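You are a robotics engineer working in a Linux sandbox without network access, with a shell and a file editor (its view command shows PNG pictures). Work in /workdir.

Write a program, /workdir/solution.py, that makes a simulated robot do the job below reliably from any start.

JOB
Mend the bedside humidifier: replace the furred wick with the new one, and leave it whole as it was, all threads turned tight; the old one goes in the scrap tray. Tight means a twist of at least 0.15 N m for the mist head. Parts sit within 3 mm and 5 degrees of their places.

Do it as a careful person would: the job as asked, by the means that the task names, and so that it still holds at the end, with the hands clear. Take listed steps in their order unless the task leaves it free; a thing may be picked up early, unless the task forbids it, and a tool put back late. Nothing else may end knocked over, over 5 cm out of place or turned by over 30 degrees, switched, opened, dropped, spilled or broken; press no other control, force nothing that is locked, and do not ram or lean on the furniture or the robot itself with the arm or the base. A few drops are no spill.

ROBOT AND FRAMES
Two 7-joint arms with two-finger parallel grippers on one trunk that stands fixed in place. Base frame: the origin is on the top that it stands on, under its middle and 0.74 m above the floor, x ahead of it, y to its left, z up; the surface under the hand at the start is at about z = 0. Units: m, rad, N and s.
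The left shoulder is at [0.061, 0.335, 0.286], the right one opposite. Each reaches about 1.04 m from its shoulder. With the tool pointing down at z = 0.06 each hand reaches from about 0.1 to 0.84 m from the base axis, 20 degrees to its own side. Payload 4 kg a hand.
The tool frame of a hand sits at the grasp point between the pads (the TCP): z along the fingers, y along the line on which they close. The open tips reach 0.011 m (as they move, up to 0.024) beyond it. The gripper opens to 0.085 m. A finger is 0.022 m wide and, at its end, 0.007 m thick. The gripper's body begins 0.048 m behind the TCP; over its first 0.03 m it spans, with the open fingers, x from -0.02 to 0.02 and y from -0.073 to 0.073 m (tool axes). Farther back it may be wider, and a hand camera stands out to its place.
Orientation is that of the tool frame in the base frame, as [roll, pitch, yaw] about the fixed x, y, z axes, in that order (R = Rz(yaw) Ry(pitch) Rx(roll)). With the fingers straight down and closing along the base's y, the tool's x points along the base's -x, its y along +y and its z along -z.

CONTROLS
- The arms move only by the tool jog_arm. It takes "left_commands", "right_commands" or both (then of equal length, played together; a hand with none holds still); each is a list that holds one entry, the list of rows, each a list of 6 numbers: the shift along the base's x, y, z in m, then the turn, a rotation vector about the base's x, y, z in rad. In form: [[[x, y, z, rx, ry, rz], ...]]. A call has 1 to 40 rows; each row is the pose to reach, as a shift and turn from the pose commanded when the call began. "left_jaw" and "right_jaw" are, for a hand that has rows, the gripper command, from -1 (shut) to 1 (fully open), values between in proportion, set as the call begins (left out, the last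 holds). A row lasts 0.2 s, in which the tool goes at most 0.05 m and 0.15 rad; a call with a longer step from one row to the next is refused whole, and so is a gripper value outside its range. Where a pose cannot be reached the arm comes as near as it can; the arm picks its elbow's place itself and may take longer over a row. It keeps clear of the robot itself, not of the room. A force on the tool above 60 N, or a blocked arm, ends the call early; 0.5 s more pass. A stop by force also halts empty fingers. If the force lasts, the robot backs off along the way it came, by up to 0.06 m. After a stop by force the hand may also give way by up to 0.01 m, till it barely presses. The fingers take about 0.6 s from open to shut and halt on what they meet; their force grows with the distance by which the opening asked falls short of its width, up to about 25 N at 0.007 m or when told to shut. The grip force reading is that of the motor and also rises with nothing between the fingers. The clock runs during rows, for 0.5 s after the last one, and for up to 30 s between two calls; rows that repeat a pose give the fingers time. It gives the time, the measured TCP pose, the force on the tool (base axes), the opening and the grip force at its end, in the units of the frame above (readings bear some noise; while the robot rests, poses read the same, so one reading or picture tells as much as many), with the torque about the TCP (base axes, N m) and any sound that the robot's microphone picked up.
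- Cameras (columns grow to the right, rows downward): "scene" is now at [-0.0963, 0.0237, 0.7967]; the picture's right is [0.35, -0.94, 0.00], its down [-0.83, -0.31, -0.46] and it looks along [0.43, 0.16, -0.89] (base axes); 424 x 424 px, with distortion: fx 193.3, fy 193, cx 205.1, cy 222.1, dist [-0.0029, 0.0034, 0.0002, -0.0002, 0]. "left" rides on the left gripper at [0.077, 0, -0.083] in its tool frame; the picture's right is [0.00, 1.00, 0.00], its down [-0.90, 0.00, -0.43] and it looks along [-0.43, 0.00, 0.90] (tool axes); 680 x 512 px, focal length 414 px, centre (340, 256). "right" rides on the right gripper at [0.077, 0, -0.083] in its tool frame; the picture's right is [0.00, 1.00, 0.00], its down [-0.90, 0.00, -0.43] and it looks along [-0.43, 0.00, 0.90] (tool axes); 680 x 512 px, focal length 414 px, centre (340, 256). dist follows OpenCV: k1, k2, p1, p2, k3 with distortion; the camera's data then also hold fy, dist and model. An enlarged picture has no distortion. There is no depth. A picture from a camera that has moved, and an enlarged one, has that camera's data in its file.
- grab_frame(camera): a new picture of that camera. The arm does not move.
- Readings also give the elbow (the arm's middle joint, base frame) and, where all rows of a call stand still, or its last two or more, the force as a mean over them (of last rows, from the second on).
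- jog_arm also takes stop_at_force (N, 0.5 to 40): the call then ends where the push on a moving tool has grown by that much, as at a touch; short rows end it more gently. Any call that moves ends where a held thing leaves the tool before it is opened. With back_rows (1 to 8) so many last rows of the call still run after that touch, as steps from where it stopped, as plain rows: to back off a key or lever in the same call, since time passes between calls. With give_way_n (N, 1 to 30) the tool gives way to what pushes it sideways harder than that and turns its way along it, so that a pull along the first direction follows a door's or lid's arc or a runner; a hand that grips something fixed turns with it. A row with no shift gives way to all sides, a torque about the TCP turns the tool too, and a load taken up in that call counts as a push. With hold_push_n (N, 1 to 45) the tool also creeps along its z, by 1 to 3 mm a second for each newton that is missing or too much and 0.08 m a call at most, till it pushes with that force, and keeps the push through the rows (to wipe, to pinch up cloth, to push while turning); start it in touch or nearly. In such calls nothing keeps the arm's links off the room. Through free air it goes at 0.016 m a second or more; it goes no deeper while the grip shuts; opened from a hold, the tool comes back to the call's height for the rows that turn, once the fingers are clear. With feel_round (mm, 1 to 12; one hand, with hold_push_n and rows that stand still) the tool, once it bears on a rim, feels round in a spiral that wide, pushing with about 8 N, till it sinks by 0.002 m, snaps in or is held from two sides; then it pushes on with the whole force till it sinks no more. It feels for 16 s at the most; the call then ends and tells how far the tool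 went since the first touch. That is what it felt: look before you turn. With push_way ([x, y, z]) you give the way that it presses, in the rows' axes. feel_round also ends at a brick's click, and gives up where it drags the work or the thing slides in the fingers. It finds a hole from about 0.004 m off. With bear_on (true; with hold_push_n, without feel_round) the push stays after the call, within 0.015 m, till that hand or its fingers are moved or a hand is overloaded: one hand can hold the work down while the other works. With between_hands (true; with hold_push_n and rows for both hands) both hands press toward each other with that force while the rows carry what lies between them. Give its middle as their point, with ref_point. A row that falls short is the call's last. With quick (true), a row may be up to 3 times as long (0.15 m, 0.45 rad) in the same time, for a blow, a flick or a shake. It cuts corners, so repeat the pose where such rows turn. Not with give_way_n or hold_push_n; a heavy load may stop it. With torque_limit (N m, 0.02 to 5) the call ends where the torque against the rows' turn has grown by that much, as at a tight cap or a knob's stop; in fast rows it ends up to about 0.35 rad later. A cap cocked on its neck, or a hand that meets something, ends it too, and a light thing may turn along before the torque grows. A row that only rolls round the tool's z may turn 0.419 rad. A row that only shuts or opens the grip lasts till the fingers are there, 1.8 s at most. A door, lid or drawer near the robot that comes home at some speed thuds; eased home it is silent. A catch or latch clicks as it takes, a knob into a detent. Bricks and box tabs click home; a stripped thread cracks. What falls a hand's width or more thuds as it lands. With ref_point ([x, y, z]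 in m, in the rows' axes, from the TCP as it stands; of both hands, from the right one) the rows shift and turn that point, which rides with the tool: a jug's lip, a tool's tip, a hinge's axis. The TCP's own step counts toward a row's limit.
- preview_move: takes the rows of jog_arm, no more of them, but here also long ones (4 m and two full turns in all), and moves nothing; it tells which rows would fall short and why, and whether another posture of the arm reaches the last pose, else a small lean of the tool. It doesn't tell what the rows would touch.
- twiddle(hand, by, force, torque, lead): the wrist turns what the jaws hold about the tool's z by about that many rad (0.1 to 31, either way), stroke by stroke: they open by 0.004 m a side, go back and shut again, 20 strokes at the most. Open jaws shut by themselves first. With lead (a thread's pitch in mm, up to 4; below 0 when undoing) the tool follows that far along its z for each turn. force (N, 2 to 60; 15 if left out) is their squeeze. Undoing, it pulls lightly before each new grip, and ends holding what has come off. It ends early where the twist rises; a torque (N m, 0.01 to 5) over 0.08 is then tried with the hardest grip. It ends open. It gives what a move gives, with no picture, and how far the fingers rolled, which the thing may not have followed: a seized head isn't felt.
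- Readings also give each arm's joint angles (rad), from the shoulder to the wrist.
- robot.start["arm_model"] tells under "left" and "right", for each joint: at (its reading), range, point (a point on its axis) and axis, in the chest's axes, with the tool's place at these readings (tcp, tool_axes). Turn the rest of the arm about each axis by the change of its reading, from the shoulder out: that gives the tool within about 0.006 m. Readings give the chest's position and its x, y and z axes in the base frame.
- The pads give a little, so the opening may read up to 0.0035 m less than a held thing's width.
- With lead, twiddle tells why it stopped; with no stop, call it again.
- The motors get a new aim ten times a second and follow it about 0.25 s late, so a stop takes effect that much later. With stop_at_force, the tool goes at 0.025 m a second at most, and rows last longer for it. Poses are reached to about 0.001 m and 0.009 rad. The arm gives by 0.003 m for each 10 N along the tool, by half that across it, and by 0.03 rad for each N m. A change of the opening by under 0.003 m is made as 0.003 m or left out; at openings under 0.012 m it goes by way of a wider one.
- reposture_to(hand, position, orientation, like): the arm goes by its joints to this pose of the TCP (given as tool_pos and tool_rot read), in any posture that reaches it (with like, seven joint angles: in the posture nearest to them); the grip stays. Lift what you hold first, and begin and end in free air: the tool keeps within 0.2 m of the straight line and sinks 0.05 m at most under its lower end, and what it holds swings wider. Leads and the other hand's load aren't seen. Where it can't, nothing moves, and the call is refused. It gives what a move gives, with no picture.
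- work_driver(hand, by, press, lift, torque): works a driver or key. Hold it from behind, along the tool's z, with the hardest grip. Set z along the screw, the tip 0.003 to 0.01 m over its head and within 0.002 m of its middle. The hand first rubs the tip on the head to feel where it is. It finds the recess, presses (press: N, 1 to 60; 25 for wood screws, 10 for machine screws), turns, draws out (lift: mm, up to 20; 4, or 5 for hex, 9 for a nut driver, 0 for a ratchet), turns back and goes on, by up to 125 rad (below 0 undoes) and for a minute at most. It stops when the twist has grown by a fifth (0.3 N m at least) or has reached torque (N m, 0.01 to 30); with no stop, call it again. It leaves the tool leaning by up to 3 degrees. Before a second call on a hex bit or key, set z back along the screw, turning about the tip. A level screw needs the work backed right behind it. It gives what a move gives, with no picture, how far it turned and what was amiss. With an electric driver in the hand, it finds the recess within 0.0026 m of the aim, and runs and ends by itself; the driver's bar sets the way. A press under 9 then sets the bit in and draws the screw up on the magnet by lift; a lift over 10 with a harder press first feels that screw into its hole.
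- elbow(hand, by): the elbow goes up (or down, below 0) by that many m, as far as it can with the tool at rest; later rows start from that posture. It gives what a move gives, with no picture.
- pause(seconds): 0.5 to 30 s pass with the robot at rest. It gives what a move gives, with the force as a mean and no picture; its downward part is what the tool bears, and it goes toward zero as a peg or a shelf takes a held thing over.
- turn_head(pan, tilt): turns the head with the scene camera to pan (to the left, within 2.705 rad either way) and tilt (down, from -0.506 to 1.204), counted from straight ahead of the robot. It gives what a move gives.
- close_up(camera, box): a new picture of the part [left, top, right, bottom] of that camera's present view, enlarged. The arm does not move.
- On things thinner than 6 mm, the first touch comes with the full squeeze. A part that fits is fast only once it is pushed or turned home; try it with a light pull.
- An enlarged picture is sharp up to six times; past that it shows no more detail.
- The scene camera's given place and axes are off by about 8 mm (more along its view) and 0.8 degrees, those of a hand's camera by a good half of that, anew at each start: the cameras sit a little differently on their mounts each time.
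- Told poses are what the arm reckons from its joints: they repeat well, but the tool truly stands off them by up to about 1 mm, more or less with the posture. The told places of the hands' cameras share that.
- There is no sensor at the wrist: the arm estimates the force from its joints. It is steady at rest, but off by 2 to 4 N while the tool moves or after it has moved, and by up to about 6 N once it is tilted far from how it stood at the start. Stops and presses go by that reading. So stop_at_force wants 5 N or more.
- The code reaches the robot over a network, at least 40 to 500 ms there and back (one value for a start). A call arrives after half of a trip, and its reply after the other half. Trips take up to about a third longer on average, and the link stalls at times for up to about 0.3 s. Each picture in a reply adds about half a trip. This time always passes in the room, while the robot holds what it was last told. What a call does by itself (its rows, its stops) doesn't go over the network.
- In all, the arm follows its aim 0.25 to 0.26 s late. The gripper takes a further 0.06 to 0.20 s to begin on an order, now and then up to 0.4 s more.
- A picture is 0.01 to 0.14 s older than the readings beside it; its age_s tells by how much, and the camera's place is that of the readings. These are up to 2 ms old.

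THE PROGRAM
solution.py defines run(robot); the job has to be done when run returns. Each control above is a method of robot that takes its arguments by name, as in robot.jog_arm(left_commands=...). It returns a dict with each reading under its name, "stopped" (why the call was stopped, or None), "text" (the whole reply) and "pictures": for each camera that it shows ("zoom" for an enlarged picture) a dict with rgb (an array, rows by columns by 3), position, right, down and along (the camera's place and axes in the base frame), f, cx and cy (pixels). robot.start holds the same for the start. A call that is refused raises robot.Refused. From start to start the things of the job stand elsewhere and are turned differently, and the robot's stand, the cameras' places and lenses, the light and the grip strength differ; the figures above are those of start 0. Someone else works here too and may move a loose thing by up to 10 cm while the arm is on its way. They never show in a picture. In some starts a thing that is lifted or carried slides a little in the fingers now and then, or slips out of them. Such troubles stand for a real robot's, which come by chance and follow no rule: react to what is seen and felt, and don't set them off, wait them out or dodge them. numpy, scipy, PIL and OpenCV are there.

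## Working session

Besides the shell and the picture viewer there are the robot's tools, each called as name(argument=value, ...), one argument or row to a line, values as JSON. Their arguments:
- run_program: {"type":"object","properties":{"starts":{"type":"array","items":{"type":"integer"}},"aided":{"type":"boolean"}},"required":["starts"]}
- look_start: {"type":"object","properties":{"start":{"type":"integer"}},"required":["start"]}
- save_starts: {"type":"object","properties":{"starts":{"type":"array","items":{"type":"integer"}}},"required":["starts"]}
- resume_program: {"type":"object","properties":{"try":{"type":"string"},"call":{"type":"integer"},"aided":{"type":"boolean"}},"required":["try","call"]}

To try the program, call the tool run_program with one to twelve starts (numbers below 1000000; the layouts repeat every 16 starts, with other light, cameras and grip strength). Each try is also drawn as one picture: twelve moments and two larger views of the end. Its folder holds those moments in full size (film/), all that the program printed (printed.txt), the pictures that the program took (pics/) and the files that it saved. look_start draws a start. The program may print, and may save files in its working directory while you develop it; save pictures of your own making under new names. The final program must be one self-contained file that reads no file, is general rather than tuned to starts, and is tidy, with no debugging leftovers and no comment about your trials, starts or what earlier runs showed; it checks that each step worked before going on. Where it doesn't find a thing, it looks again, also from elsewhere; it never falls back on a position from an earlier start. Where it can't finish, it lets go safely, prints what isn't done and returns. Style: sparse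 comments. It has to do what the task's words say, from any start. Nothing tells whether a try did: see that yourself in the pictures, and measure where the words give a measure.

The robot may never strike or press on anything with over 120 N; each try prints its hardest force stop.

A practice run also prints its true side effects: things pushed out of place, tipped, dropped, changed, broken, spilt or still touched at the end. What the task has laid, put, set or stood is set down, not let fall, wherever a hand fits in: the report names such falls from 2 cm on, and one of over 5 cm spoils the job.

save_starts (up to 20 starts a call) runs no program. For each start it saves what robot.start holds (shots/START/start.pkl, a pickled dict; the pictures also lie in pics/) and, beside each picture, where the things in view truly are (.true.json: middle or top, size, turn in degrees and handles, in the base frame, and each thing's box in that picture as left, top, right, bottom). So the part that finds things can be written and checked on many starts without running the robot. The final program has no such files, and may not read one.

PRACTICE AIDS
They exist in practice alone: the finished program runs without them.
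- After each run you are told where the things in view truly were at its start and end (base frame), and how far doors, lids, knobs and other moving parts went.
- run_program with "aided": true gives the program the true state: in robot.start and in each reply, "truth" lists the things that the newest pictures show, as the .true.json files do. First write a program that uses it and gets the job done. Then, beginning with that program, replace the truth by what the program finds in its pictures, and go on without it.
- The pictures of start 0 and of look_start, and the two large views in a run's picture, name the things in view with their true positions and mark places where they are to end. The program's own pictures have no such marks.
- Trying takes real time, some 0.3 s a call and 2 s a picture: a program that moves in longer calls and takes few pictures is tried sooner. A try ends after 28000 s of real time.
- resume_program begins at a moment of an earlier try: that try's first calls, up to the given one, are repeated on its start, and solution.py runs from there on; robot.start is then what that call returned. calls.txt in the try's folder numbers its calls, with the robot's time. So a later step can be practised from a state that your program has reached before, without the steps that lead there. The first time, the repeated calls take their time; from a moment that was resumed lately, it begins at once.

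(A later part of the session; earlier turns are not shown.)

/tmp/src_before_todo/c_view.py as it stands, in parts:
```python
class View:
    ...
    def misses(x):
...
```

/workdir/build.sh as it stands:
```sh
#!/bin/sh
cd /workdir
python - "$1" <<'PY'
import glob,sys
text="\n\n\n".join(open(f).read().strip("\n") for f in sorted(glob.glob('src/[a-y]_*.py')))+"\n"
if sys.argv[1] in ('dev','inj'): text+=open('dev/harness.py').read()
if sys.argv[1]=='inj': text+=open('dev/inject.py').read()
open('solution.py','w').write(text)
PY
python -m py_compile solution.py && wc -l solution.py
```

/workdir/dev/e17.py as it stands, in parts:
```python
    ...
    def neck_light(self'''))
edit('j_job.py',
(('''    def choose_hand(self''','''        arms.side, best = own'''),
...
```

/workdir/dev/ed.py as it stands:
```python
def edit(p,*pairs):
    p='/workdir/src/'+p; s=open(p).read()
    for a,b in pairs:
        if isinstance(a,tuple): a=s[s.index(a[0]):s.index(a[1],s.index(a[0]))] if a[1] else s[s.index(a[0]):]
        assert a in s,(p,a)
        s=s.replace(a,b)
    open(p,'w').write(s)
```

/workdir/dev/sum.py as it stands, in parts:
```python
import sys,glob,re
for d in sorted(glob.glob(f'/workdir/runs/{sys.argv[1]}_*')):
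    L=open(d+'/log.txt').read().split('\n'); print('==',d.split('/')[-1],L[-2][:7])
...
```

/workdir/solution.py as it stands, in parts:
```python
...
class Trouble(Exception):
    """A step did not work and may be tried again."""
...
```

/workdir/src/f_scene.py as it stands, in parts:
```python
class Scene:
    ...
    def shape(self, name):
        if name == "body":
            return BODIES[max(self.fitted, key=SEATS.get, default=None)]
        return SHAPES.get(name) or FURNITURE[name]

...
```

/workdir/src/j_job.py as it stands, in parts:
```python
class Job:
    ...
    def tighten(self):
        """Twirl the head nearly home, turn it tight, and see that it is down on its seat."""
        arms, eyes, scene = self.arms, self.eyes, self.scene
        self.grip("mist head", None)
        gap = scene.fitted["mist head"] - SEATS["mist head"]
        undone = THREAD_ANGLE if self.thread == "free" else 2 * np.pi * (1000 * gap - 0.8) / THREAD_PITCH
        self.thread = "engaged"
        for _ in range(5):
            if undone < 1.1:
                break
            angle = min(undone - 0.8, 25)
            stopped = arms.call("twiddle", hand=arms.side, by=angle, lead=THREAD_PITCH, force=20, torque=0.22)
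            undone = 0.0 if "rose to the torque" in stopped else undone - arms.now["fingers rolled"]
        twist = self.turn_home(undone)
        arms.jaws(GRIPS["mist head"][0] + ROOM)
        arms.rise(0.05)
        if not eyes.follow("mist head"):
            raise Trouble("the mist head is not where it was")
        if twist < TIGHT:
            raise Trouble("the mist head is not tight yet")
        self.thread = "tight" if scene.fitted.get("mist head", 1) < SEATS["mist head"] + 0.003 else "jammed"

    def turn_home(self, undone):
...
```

```bash
cd /workdir; cp solution.py dev/final_035.py; ls runs/035_start4007 runs/035_start4007/film; ls runs/035_start4007/pics | wc -l;  ls runs/035_start4007/pics | tail -30 | tr '\n' ' '; tail -60 runs/035_start4007/calls.txt | cut -c1-220
```

```text
runs/035_start4007:
calls.txt
film
film.png
pics
printed.txt
solution.py

runs/035_start4007/film:
00_0s.png
01_27s.png
02_42s.png
03_58s.png
04_80s.png
05_170s.png
06_204s.png
07_243s.png
08_286s.png
09_396s.png
10_441s.png
11_490s.png
146
194_zoom.json 194_zoom.png 195_zoom.json 195_zoom.png 206_zoom.json 206_zoom.png 207_zoom.json 207_zoom.png 211_right.json 211_right.png 212_zoom.json 212_zoom.png 215_right.json 215_right.png 217_zoom.json 217_zoom.png 218_zoom.json 218_zoom.png 225_right.json 225_right.png 226_zoom.json 226_zoom.png 227_zoom.json 227_zoom.png 232_right.json 232_right.png 233_zoom.json 233_zoom.png 237_zoom.json 237_zoom.png 149 405.5 s jog_arm
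150 407.1 s jog_arm
151 409.4 s jog_arm
152 410.8 s jog_arm
153 412.2 s jog_arm
154 413.5 s jog_arm
155 414.9 s jog_arm
156 416.3 s jog_arm
157 418.2 s jog_arm
158 419.6 s jog_arm
159 421.1 s jog_arm
160 423.5 s jog_arm
161 425.7 s jog_arm
162 427.1 s jog_arm
163 427.1 s grab_frame
164 427.3 s close_up
165 428.3 s preview_move
166 430.9 s jog_arm
167 431.0 s grab_frame
168 431.2 s close_up
169 431.6 s close_up
170 432.1 s preview_move
171 433.7 s jog_arm
172 437.4 s jog_arm
173 439.0 s jog_arm
174 439.2 s preview_move
175 440.6 s jog_arm
176 440.7 s preview_move
177 447.7 s jog_arm
178 451.2 s reposture_to
179 451.3 s close_up
180 451.5 s close_up
181 453.5 s preview_move
182 453.6 s preview_move
183 460.7 s jog_arm
184 460.8 s grab_frame
185 461.0 s close_up
186 462.0 s preview_move
187 463.7 s jog_arm
188 463.8 s grab_frame
189 464.0 s close_up
190 464.4 s close_up
191 464.9 s preview_move
192 466.4 s jog_arm
193 470.4 s jog_arm
194 472.0 s jog_arm
195 472.1 s preview_move
196 475.1 s jog_arm
197 475.2 s grab_frame
198 475.4 s close_up
199 475.8 s close_up
200 476.0 s preview_move
201 480.3 s jog_arm
202 481.8 s jog_arm
203 483.2 s jog_arm
204 483.3 s grab_frame
205 483.5 s close_up
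206 483.8 s preview_move
207 490.2 s jog_arm
208 490.3 s close_up
```

View /workdir/runs/035_start4007/film.png

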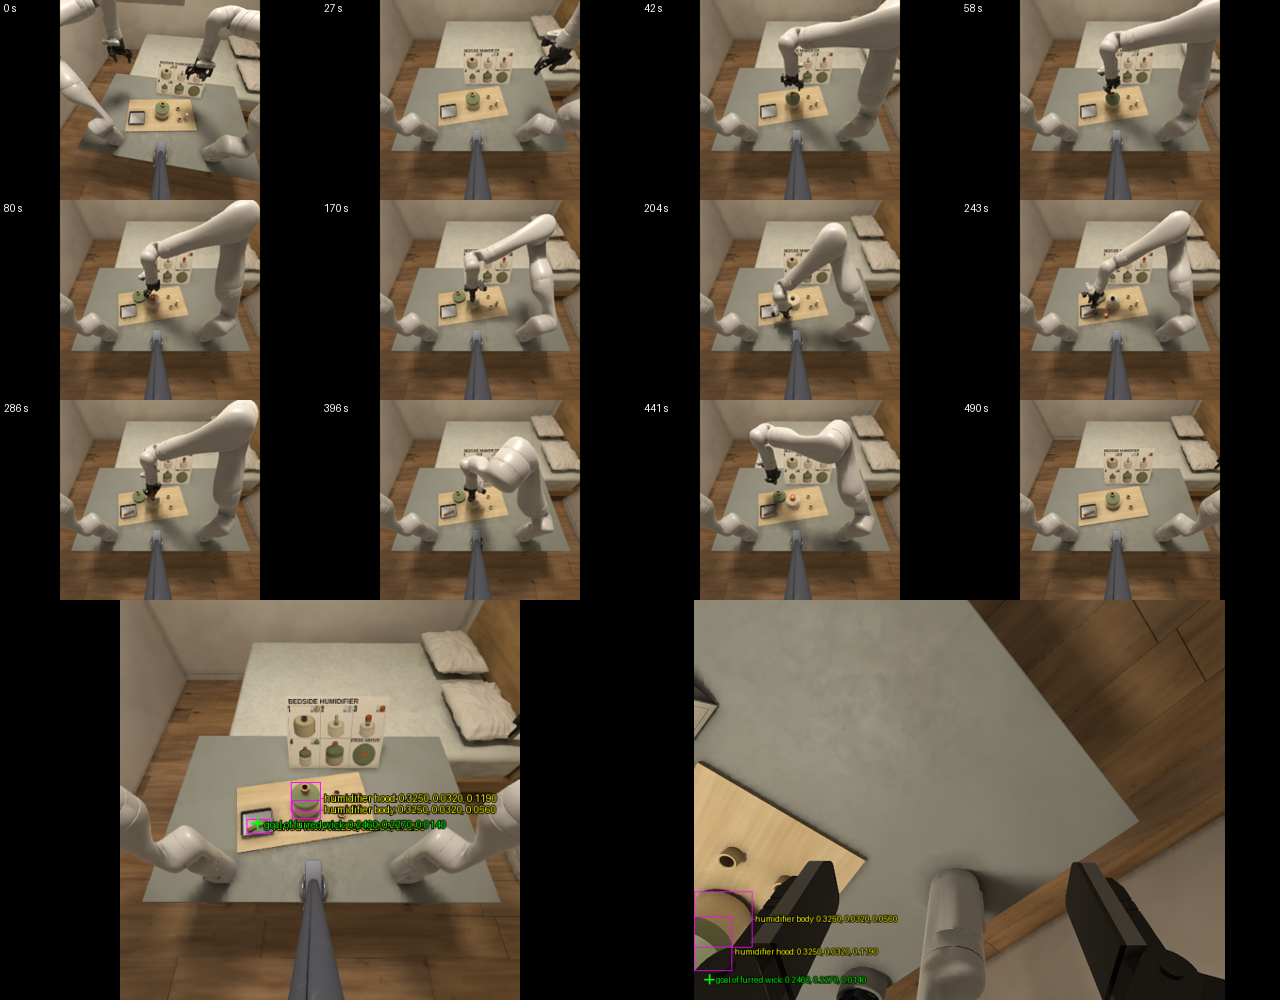

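```bash
cd /workdir; cat > dev/proof.py <<'E'
import sys,glob,cv2,numpy as np
rows=[]
for d in sorted(glob.glob(f'/workdir/runs/{sys.argv[1]}_*')):
    calls=[l.split() for l in open(d+'/calls.txt') if l[0].isdigit()]
    pics=[p for p in sorted(glob.glob(d+'/pics/*.png')) if not p.split('/')[-1].startswith('000')]
    shots=[i for i,c in enumerate(calls) if c[-1] in('grab_frame','close_up')]
    tw=[i for i,c in enumerate(calls) if c[-1]=='twiddle']
    hands=[p for p in pics if p.endswith(('left.png','right.png'))]; grabs=[i for i,c in enumerate(calls) if c[-1]=='grab_frame']
    assert len(hands)==len(grabs),(d,len(hands),len(grabs))
    k=sum(g<tw[-1] for g in grabs)
    def crop(p):
        im=cv2.imread(p); return cv2.resize(im[:,84:596],(210,210),interpolation=cv2.INTER_AREA)
    last=cv2.imread(pics[-1]); h=last.shape[0]; last=cv2.resize(last[h//6:-h//6,h//6:-h//6],(210,210),interpolation=cv2.INTER_AREA)
    row=np.hstack([crop(hands[k-int(sys.argv[2])]),crop(hands[k]),last]); cv2.putText(row,d[-4:],(4,16),0,.55,(0,0,255),2); rows.append(row)
while len(rows)%2: rows.append(0*rows[0])
cv2.imwrite('/workdir/v/proof.png',np.vstack([np.hstack(rows[i:i+2]) for i in range(0,len(rows),2)]))
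E
python dev/proof.py 035 5
```

```text
(no output)
```

View /workdir/v/proof.png

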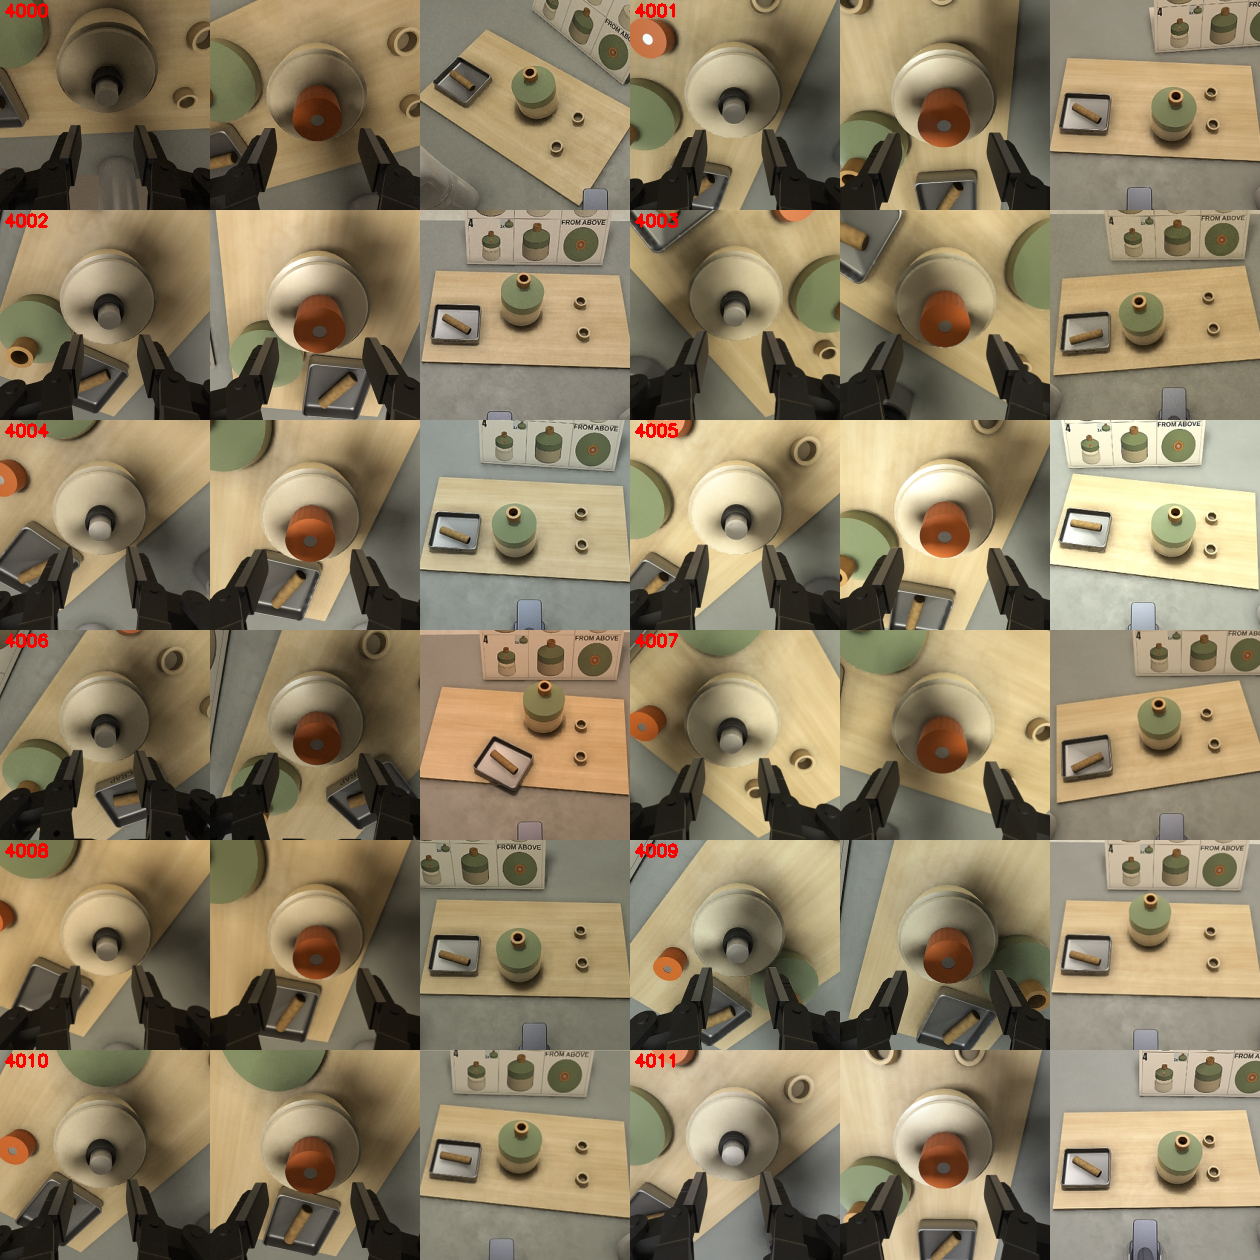

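```bash
cd /workdir/dev; python - <<'E'
from ed import edit
edit('j_job.py',('''            raise Trouble("the mist head is not tight yet")
''','''            raise Trouble("the mist head is not tight yet")
        print(f"The mist head took a twist of {twist:.2f} N m.")
'''))
E
cd ..; ./build.sh final; diff dev/final_035.py solution.py
```

```text
1649 solution.py
1493a1494
>         print(f"The mist head took a twist of {twist:.2f} N m.")
```

run_program(
  starts=[5004,5005,5006,5007,5008,5009,5010,5011,5012,5013,5014,5015],
  aided=false,
)

```text
start 5004: the program ran to its end; ended at 512 s after 198 calls; force stops 0; side effects: none; picture: runs/036_start5004/film.png
truly, at the start (base frame, m): humidifier body middle [0.277, 0.015, 0.056], turned -137.0 degrees; new wick middle [0.286, -0.094, 0.053], turned -15.0 degrees; humidifier hood middle [0.277, 0.015, 0.119], turned -137.0 degrees; scrap tray inside top [0.239, 0.172, 0.014], turned -90.0 degrees; humidifier leaflet middle [0.585, -0.033, 0.133], turned -83.0 degrees; scrap tray middle [0.239, 0.172, 0.023], turned -90.0 degrees; humidifier parts board middle [0.281, -0.023, 0.016], turned -90.0 degrees
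truly, at the end (base frame, m): humidifier body middle [0.279, 0.016, 0.056], turned -138.0 degrees; humidifier hood middle [0.28, 0.016, 0.119], turned -137.0 degrees; mist head middle [0.279, 0.016, 0.105], turned 16.0 degrees; furred wick middle [0.228, 0.17, 0.025], turned 18.0 degrees; scrap tray inside top [0.24, 0.172, 0.014], turned -90.0 degrees
The mist head took a twist of 0.31 N m.
The wick is replaced, the mist head is tight and the hood is back on.

start 5005: the program ran to its end; ended at 467 s after 187 calls; force stops 0; side effects: none; picture: runs/036_start5005/film.png
truly, at the start (base frame, m): humidifier body middle [0.266, -0.041, 0.056], turned -102.0 degrees; new wick middle [0.236, -0.237, 0.053], turned 21.0 degrees; humidifier hood middle [0.266, -0.041, 0.119], turned -102.0 degrees; scrap tray inside top [0.266, 0.186, 0.014], turned -95.0 degrees; humidifier leaflet middle [0.601, -0.18, 0.133], turned -91.0 degrees; scrap tray middle [0.266, 0.186, 0.023], turned -95.0 degrees; humidifier parts board middle [0.29, -0.012, 0.016], turned -95.0 degrees
truly, at the end (base frame, m): humidifier body middle [0.266, -0.041, 0.056], turned -102.0 degrees; humidifier hood middle [0.267, -0.041, 0.119], turned -102.0 degrees; mist head middle [0.266, -0.041, 0.105], turned 98.0 degrees; furred wick middle [0.264, 0.184, 0.025], turned -26.0 degrees; scrap tray inside top [0.266, 0.186, 0.014], turned -95.0 degrees
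The mist head took a twist of 0.30 N m.
The wick is replaced, the mist head is tight and the hood is back on.

start 5006: the program ran to its end; ended at 463 s after 188 calls; force stops 0; side effects: none; picture: runs/036_start5006/film.png
truly, at the start (base frame, m): humidifier body middle [0.565, 0.108, 0.056], turned -142.0 degrees; new wick middle [0.43, 0.099, 0.053], turned 1.0 degrees; humidifier hood middle [0.565, 0.108, 0.119], turned -142.0 degrees; scrap tray inside top [0.801, 0.147, 0.014], turned -179.0 degrees; humidifier leaflet middle [0.535, -0.266, 0.133], turned 173.0 degrees; humidifier parts board middle [0.606, 0.105, 0.016], turned -179.0 degrees
truly, at the end (base frame, m): humidifier body middle [0.566, 0.108, 0.056], turned -143.0 degrees; humidifier hood middle [0.566, 0.108, 0.119], turned -138.0 degrees; mist head middle [0.566, 0.108, 0.105], turned 61.0 degrees; furred wick middle [0.8, 0.161, 0.025], turned 96.0 degrees; scrap tray inside top [0.801, 0.147, 0.014], turned -179.0 degrees
The mist head took a twist of 0.30 N m.
The wick is replaced, the mist head is tight and the hood is back on.

start 5007: the program ran to its end; ended at 555 s after 187 calls; force stops 0; side effects: none; picture: runs/036_start5007/film.png
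truly, at the start (base frame, m): humidifier body middle [0.327, 0.325, 0.056], turned -109.0 degrees; new wick middle [0.251, 0.076, 0.053], turned 8.0 degrees; humidifier hood middle [0.327, 0.325, 0.119], turned -109.0 degrees; mist head middle [0.327, 0.325, 0.105], turned -109.0 degrees; scrap tray inside top [0.455, 0.431, 0.014], turned -127.0 degrees; scrap tray middle [0.455, 0.431, 0.023], turned -127.0 degrees; humidifier leaflet middle [0.517, -0.086, 0.133], turned -141.0 degrees; humidifier parts board middle [0.368, 0.252, 0.016], turned -127.0 degrees
truly, at the end (base frame, m): humidifier body middle [0.327, 0.325, 0.056], turned -111.0 degrees; humidifier hood middle [0.327, 0.326, 0.119], turned -109.0 degrees; mist head middle [0.327, 0.325, 0.105], turned 82.0 degrees; furred wick middle [0.454, 0.442, 0.025], turned -4.0 degrees; scrap tray inside top [0.455, 0.431, 0.014], turned -127.0 degrees; scrap tray middle [0.455, 0.431, 0.023], turned -127.0 degrees
The mist head took a twist of 0.45 N m.
The wick is replaced, the mist head is tight and the hood is back on.

start 5008: the program ran to its end; ended at 530 s after 187 calls; force stops 0; side effects: none; picture: runs/036_start5008/film.png
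truly, at the start (base frame, m): humidifier body middle [0.338, 0.161, 0.056], turned -131.0 degrees; new wick middle [0.106, 0.075, 0.053], turned -115.0 degrees; humidifier hood middle [0.338, 0.161, 0.119], turned -131.0 degrees; mist head middle [0.338, 0.161, 0.105], turned -131.0 degrees; scrap tray inside top [0.399, 0.382, 0.014], turned -122.0 degrees; scrap tray middle [0.399, 0.382, 0.023], turned -122.0 degrees; humidifier leaflet middle [0.618, 0.001, 0.133], turned -135.0 degrees; humidifier parts board middle [0.33, 0.196, 0.016], turned -122.0 degrees
truly, at the end (base frame, m): humidifier body middle [0.336, 0.161, 0.056], turned -130.0 degrees; humidifier hood middle [0.337, 0.161, 0.119], turned -136.0 degrees; mist head middle [0.336, 0.161, 0.105], turned 9.0 degrees; furred wick middle [0.39, 0.383, 0.025], turned -58.0 degrees; scrap tray inside top [0.399, 0.382, 0.014], turned -122.0 degrees; scrap tray middle [0.399, 0.382, 0.023], turned -122.0 degrees
The mist head took a twist of 0.29 N m.
The wick is replaced, the mist head is tight and the hood is back on.

start 5009: the program ran to its end; ended at 481 s after 199 calls; force stops 0; side effects: none; picture: runs/036_start5009/film.png
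truly, at the start (base frame, m): humidifier body middle [0.27, -0.085, 0.056], turned -90.0 degrees; new wick middle [0.307, -0.203, 0.053], turned -109.0 degrees; humidifier hood middle [0.27, -0.085, 0.119], turned -90.0 degrees; mist head middle [0.27, -0.085, 0.105], turned -90.0 degrees; scrap tray inside top [0.296, 0.147, 0.014], turned -93.0 degrees; humidifier leaflet middle [0.626, -0.248, 0.133], turned -85.0 degrees; scrap tray middle [0.296, 0.147, 0.023], turned -93.0 degrees; humidifier parts board middle [0.325, -0.05, 0.016], turned -93.0 degrees
truly, at the end (base frame, m): humidifier body middle [0.269, -0.085, 0.056], turned -93.0 degrees; humidifier hood middle [0.269, -0.085, 0.119], turned -91.0 degrees; mist head middle [0.269, -0.085, 0.105], turned 81.0 degrees; furred wick middle [0.284, 0.16, 0.025], turned -160.0 degrees; scrap tray inside top [0.296, 0.147, 0.014], turned -93.0 degrees
The mist head took a twist of 0.39 N m.
The wick is replaced, the mist head is tight and the hood is back on.

start 5010: the program ran to its end; ended at 715 s after 258 calls; force stops 0; side effects: none; picture: runs/036_start5010/film.png
truly, at the start (base frame, m): humidifier body middle [0.385, -0.058, 0.056], turned -70.0 degrees; new wick middle [0.159, -0.233, 0.011], turned 88.0 degrees; humidifier hood middle [0.385, -0.058, 0.119], turned -70.0 degrees; mist head middle [0.385, -0.058, 0.105], turned -70.0 degrees; scrap tray inside top [0.334, 0.12, 0.014], turned -91.0 degrees; scrap tray middle [0.334, 0.12, 0.023], turned -91.0 degrees; humidifier leaflet middle [0.651, -0.106, 0.133], turned -90.0 degrees; humidifier parts board middle [0.369, -0.076, 0.016], turned -91.0 degrees
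truly, at the end (base frame, m): humidifier body middle [0.386, -0.058, 0.056], turned -70.0 degrees; humidifier hood middle [0.386, -0.058, 0.119], turned -65.0 degrees; mist head middle [0.386, -0.058, 0.105], turned 114.0 degrees; furred wick middle [0.333, 0.116, 0.025], turned -31.0 degrees; scrap tray inside top [0.333, 0.12, 0.014], turned -92.0 degrees
the fingers missed the new wick; looking again
the new wick slipped out; looking again
The mist head took a twist of 0.40 N m.
The wick is replaced, the mist head is tight and the hood is back on.

start 5011: the program ran to its end; ended at 544 s after 207 calls; force stops 0; side effects: none; picture: runs/036_start5011/film.png
truly, at the start (base frame, m): humidifier body middle [0.264, 0.083, 0.056], turned -133.0 degrees; new wick middle [0.265, -0.169, 0.053], turned -66.0 degrees; humidifier hood middle [0.264, 0.083, 0.119], turned -133.0 degrees; scrap tray inside top [0.244, 0.239, 0.014], turned -85.0 degrees; humidifier leaflet middle [0.595, -0.008, 0.133], turned -89.0 degrees; scrap tray middle [0.244, 0.239, 0.023], turned -85.0 degrees; humidifier parts board middle [0.301, 0.049, 0.016], turned -85.0 degrees
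truly, at the end (base frame, m): humidifier body middle [0.265, 0.084, 0.056], turned -134.0 degrees; humidifier hood middle [0.265, 0.084, 0.119], turned -130.0 degrees; mist head middle [0.265, 0.084, 0.105], turned 44.0 degrees; furred wick middle [0.23, 0.238, 0.025], turned 18.0 degrees; scrap tray inside top [0.244, 0.24, 0.014], turned -85.0 degrees
the fingers missed the mist head; looking again
The mist head took a twist of 0.28 N m.
The wick is replaced, the mist head is tight and the hood is back on.

start 5012: the program ran to its end; ended at 484 s after 202 calls; force stops 0; side effects: none; picture: runs/036_start5012/film.png
truly, at the start (base frame, m): humidifier body middle [0.265, 0.038, 0.056], turned -105.0 degrees; new wick middle [0.301, -0.167, 0.053], turned -101.0 degrees; humidifier hood middle [0.265, 0.038, 0.119], turned -105.0 degrees; scrap tray inside top [0.283, 0.202, 0.014], turned -93.0 degrees; humidifier leaflet middle [0.614, -0.063, 0.133], turned -94.0 degrees; humidifier parts board middle [0.311, 0.005, 0.016], turned -93.0 degrees; scrap tray middle [0.283, 0.202, 0.023], turned -93.0 degrees
truly, at the end (base frame, m): humidifier body middle [0.266, 0.04, 0.056], turned -109.0 degrees; humidifier hood middle [0.267, 0.04, 0.119], turned -105.0 degrees; mist head middle [0.266, 0.04, 0.105], turned 56.0 degrees; furred wick middle [0.295, 0.2, 0.025], turned -7.0 degrees; scrap tray inside top [0.283, 0.202, 0.014], turned -93.0 degrees
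The mist head took a twist of 0.35 N m.
The wick is replaced, the mist head is tight and the hood is back on.

start 5013: the program ran to its end; ended at 524 s after 189 calls; force stops 0; side effects: none; picture: runs/036_start5013/film.png
truly, at the start (base frame, m): humidifier body middle [0.271, -0.075, 0.056], turned -115.0 degrees; new wick middle [0.206, -0.204, 0.053], turned 43.0 degrees; humidifier hood middle [0.271, -0.075, 0.119], turned -115.0 degrees; scrap tray inside top [0.299, 0.159, 0.014], turned -97.0 degrees; humidifier leaflet middle [0.624, 0.029, 0.133], turned -88.0 degrees; scrap tray middle [0.299, 0.159, 0.023], turned -97.0 degrees; humidifier parts board middle [0.314, -0.039, 0.016], turned -97.0 degrees
truly, at the end (base frame, m): humidifier body middle [0.272, -0.077, 0.056], turned -119.0 degrees; humidifier hood middle [0.272, -0.077, 0.119], turned -114.0 degrees; mist head middle [0.272, -0.077, 0.105], turned 81.0 degrees; furred wick middle [0.287, 0.16, 0.025], turned -12.0 degrees; scrap tray inside top [0.299, 0.159, 0.014], turned -97.0 degrees
The mist head took a twist of 0.36 N m.
The wick is replaced, the mist head is tight and the hood is back on.

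start 5014: the program ran to its end; ended at 503 s after 188 calls; force stops 0; side effects: none; picture: runs/036_start5014/film.png
truly, at the start (base frame, m): humidifier body middle [0.398, -0.04, 0.056], turned -86.0 degrees; new wick middle [0.209, -0.073, 0.053], turned 70.0 degrees; humidifier hood middle [0.398, -0.04, 0.119], turned -86.0 degrees; mist head middle [0.398, -0.04, 0.105], turned -86.0 degrees; scrap tray inside top [0.251, 0.069, 0.014], turned 61.0 degrees; humidifier leaflet middle [0.637, -0.07, 0.133], turned -91.0 degrees; humidifier parts board middle [0.339, 0.005, 0.016], turned -96.0 degrees; scrap tray middle [0.251, 0.069, 0.023], turned 61.0 degrees
truly, at the end (base frame, m): humidifier body middle [0.398, -0.041, 0.056], turned -86.0 degrees; humidifier hood middle [0.399, -0.041, 0.119], turned -86.0 degrees; mist head middle [0.398, -0.041, 0.105], turned 96.0 degrees; furred wick middle [0.253, 0.071, 0.025], turned -41.0 degrees; scrap tray inside top [0.251, 0.069, 0.014], turned 61.0 degrees
The mist head took a twist of 0.40 N m.
The wick is replaced, the mist head is tight and the hood is back on.

start 5015: the program ran to its end; ended at 458 s after 188 calls; force stops 0; side effects: none; picture: runs/036_start5015/film.png
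truly, at the start (base frame, m): humidifier body middle [0.324, 0.031, 0.056], turned -97.0 degrees; new wick middle [0.302, -0.162, 0.053], turned -7.0 degrees; humidifier hood middle [0.324, 0.031, 0.119], turned -97.0 degrees; scrap tray inside top [0.245, 0.227, 0.014], turned -80.0 degrees; humidifier leaflet middle [0.63, -0.095, 0.133], turned -89.0 degrees; humidifier parts board middle [0.317, 0.041, 0.016], turned -80.0 degrees; scrap tray middle [0.245, 0.227, 0.023], turned -80.0 degrees
truly, at the end (base frame, m): humidifier body middle [0.324, 0.032, 0.056], turned -97.0 degrees; humidifier hood middle [0.325, 0.032, 0.119], turned -94.0 degrees; furred wick middle [0.233, 0.226, 0.025], turned -151.0 degrees; scrap tray inside top [0.246, 0.227, 0.014], turned -80.0 degrees
The mist head took a twist of 0.43 N m.
The wick is replaced, the mist head is tight and the hood is back on.
```

```bash
cd /workdir; python dev/proof.py 036 5; cmp solution.py runs/036_start5010/solution.py && echo "same as the file that was run"; for d in runs/036_*; do echo $d $(cat $d/printed.txt | tr '\n' '|' | cut -c1-150); done
```

```text
same as the file that was run
runs/036_start5004 The mist head took a twist of 0.31 N m.|The wick is replaced, the mist head is tight and the hood is back on.|
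runs/036_start5005 The mist head took a twist of 0.30 N m.|The wick is replaced, the mist head is tight and the hood is back on.|
runs/036_start5006 The mist head took a twist of 0.30 N m.|The wick is replaced, the mist head is tight and the hood is back on.|
runs/036_start5007 The mist head took a twist of 0.45 N m.|The wick is replaced, the mist head is tight and the hood is back on.|
runs/036_start5008 The mist head took a twist of 0.29 N m.|The wick is replaced, the mist head is tight and the hood is back on.|
runs/036_start5009 The mist head took a twist of 0.39 N m.|The wick is replaced, the mist head is tight and the hood is back on.|
runs/036_start5010 the fingers missed the new wick; looking again|the new wick slipped out; looking again|The mist head took a twist of 0.40 N m.|The wick is replaced, t
runs/036_start5011 the fingers missed the mist head; looking again|The mist head took a twist of 0.28 N m.|The wick is replaced, the mist head is tight and the hood is b
runs/036_start5012 The mist head took a twist of 0.35 N m.|The wick is replaced, the mist head is tight and the hood is back on.|
runs/036_start5013 The mist head took a twist of 0.36 N m.|The wick is replaced, the mist head is tight and the hood is back on.|
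runs/036_start5014 The mist head took a twist of 0.40 N m.|The wick is replaced, the mist head is tight and the hood is back on.|
runs/036_start5015 The mist head took a twist of 0.43 N m.|The wick is replaced, the mist head is tight and the hood is back on.|
```

View /workdir/runs/036_start5010/film.png

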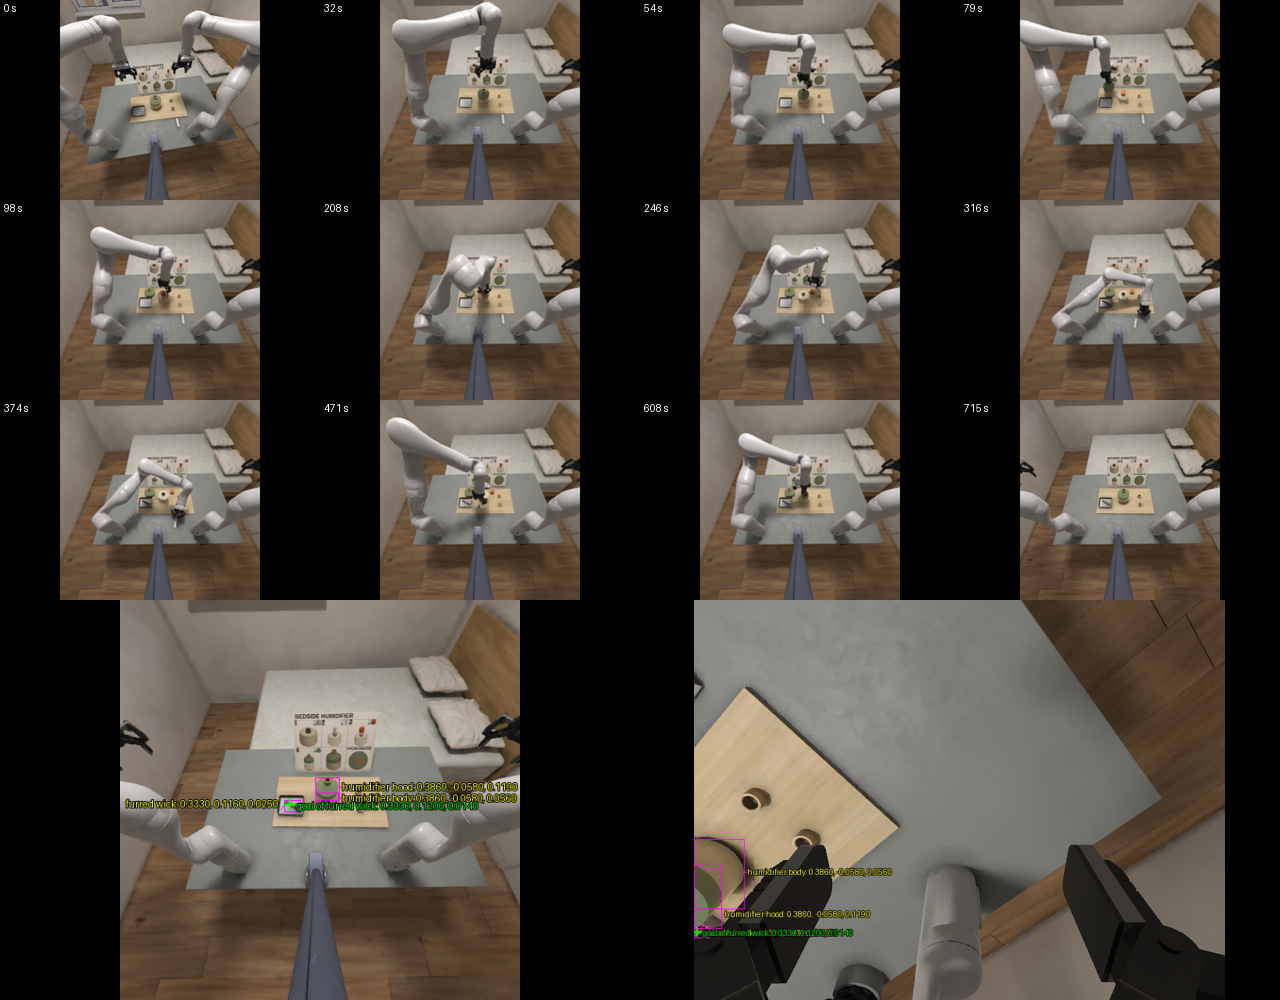

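View /workdir/v/proof.png

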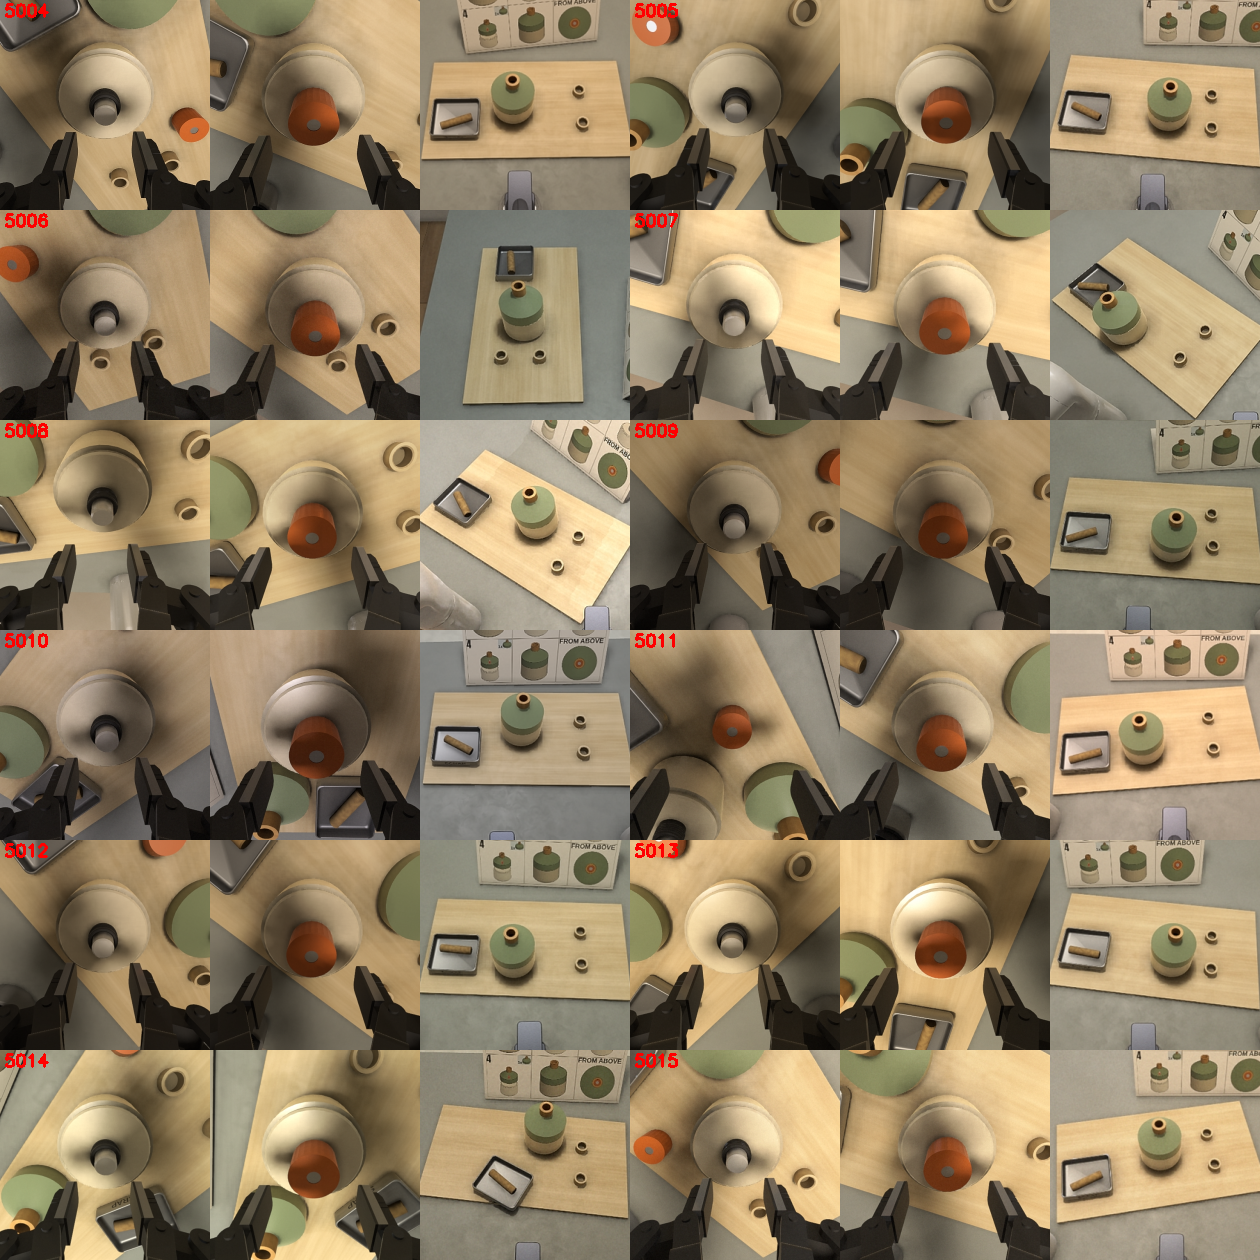

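```bash
cd /workdir; python - <<'E'
import glob,cv2,numpy as np
def sheet(run,lo,hi,n):
    d=f'runs/036_start{run}'
    calls=[l.split() for l in open(d+'/calls.txt') if l[0].isdigit()]
    hands=[p for p in sorted(glob.glob(d+'/pics/*.png')) if p.endswith(('left.png','right.png')) and not p.split('/')[-1].startswith('000')]
    times=[float(c[1]) for c in calls if c[-1]=='grab_frame']
    out=[]
    for p,t in zip(hands,times):
        if lo<t<hi:
            im=cv2.resize(cv2.imread(p),(240,181),interpolation=cv2.INTER_AREA); cv2.putText(im,f'{run} {t:.0f}s',(4,16),0,.5,(0,0,255),2); out.append(im)
    out=out[:n]
    return out+[0*out[0]]*(n-len(out))
T=sheet(5011,255,400,10)+sheet(5010,300,500,15)
cv2.imwrite('v/misses.png',np.vstack([np.hstack(T[i:i+5]) for i in range(0,25,5)]))
E
```

```text
(no output)
```

View /workdir/v/misses.png

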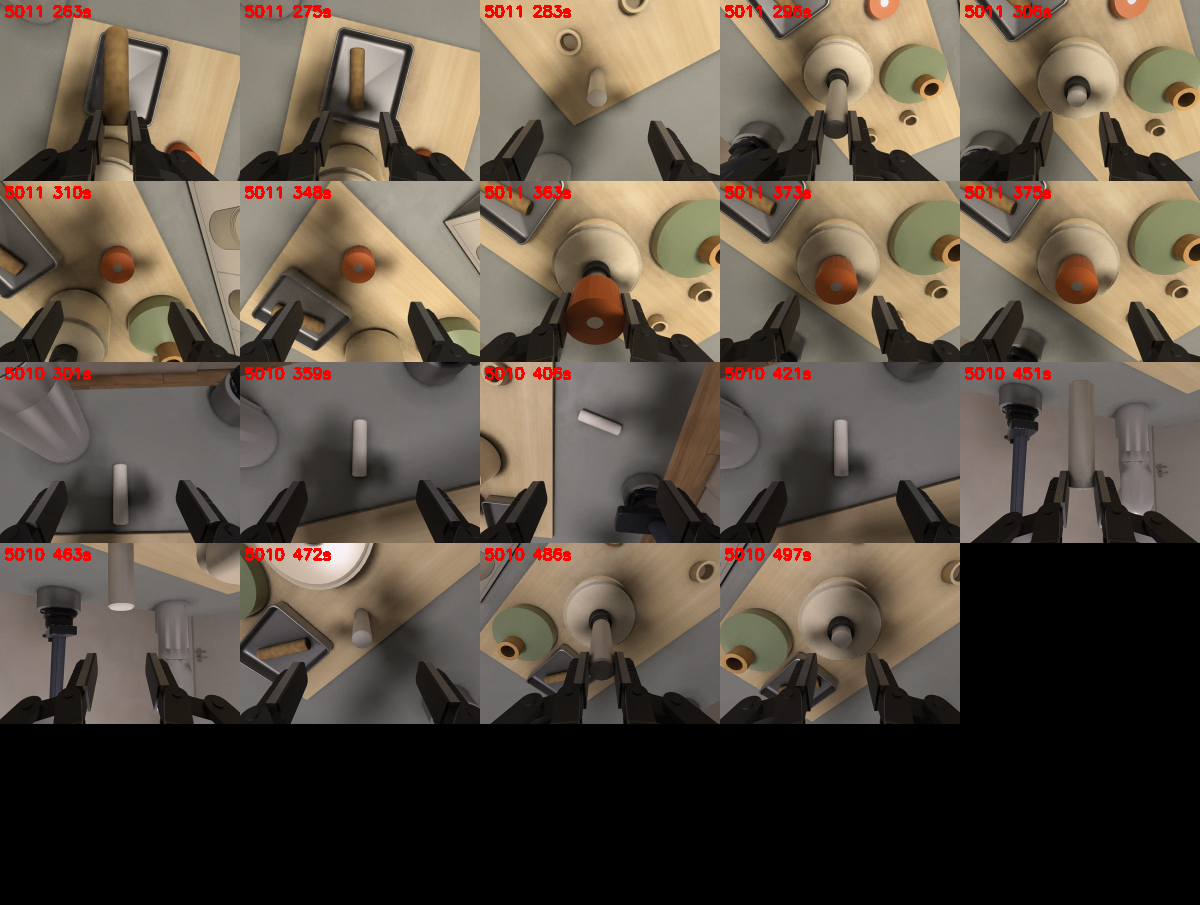

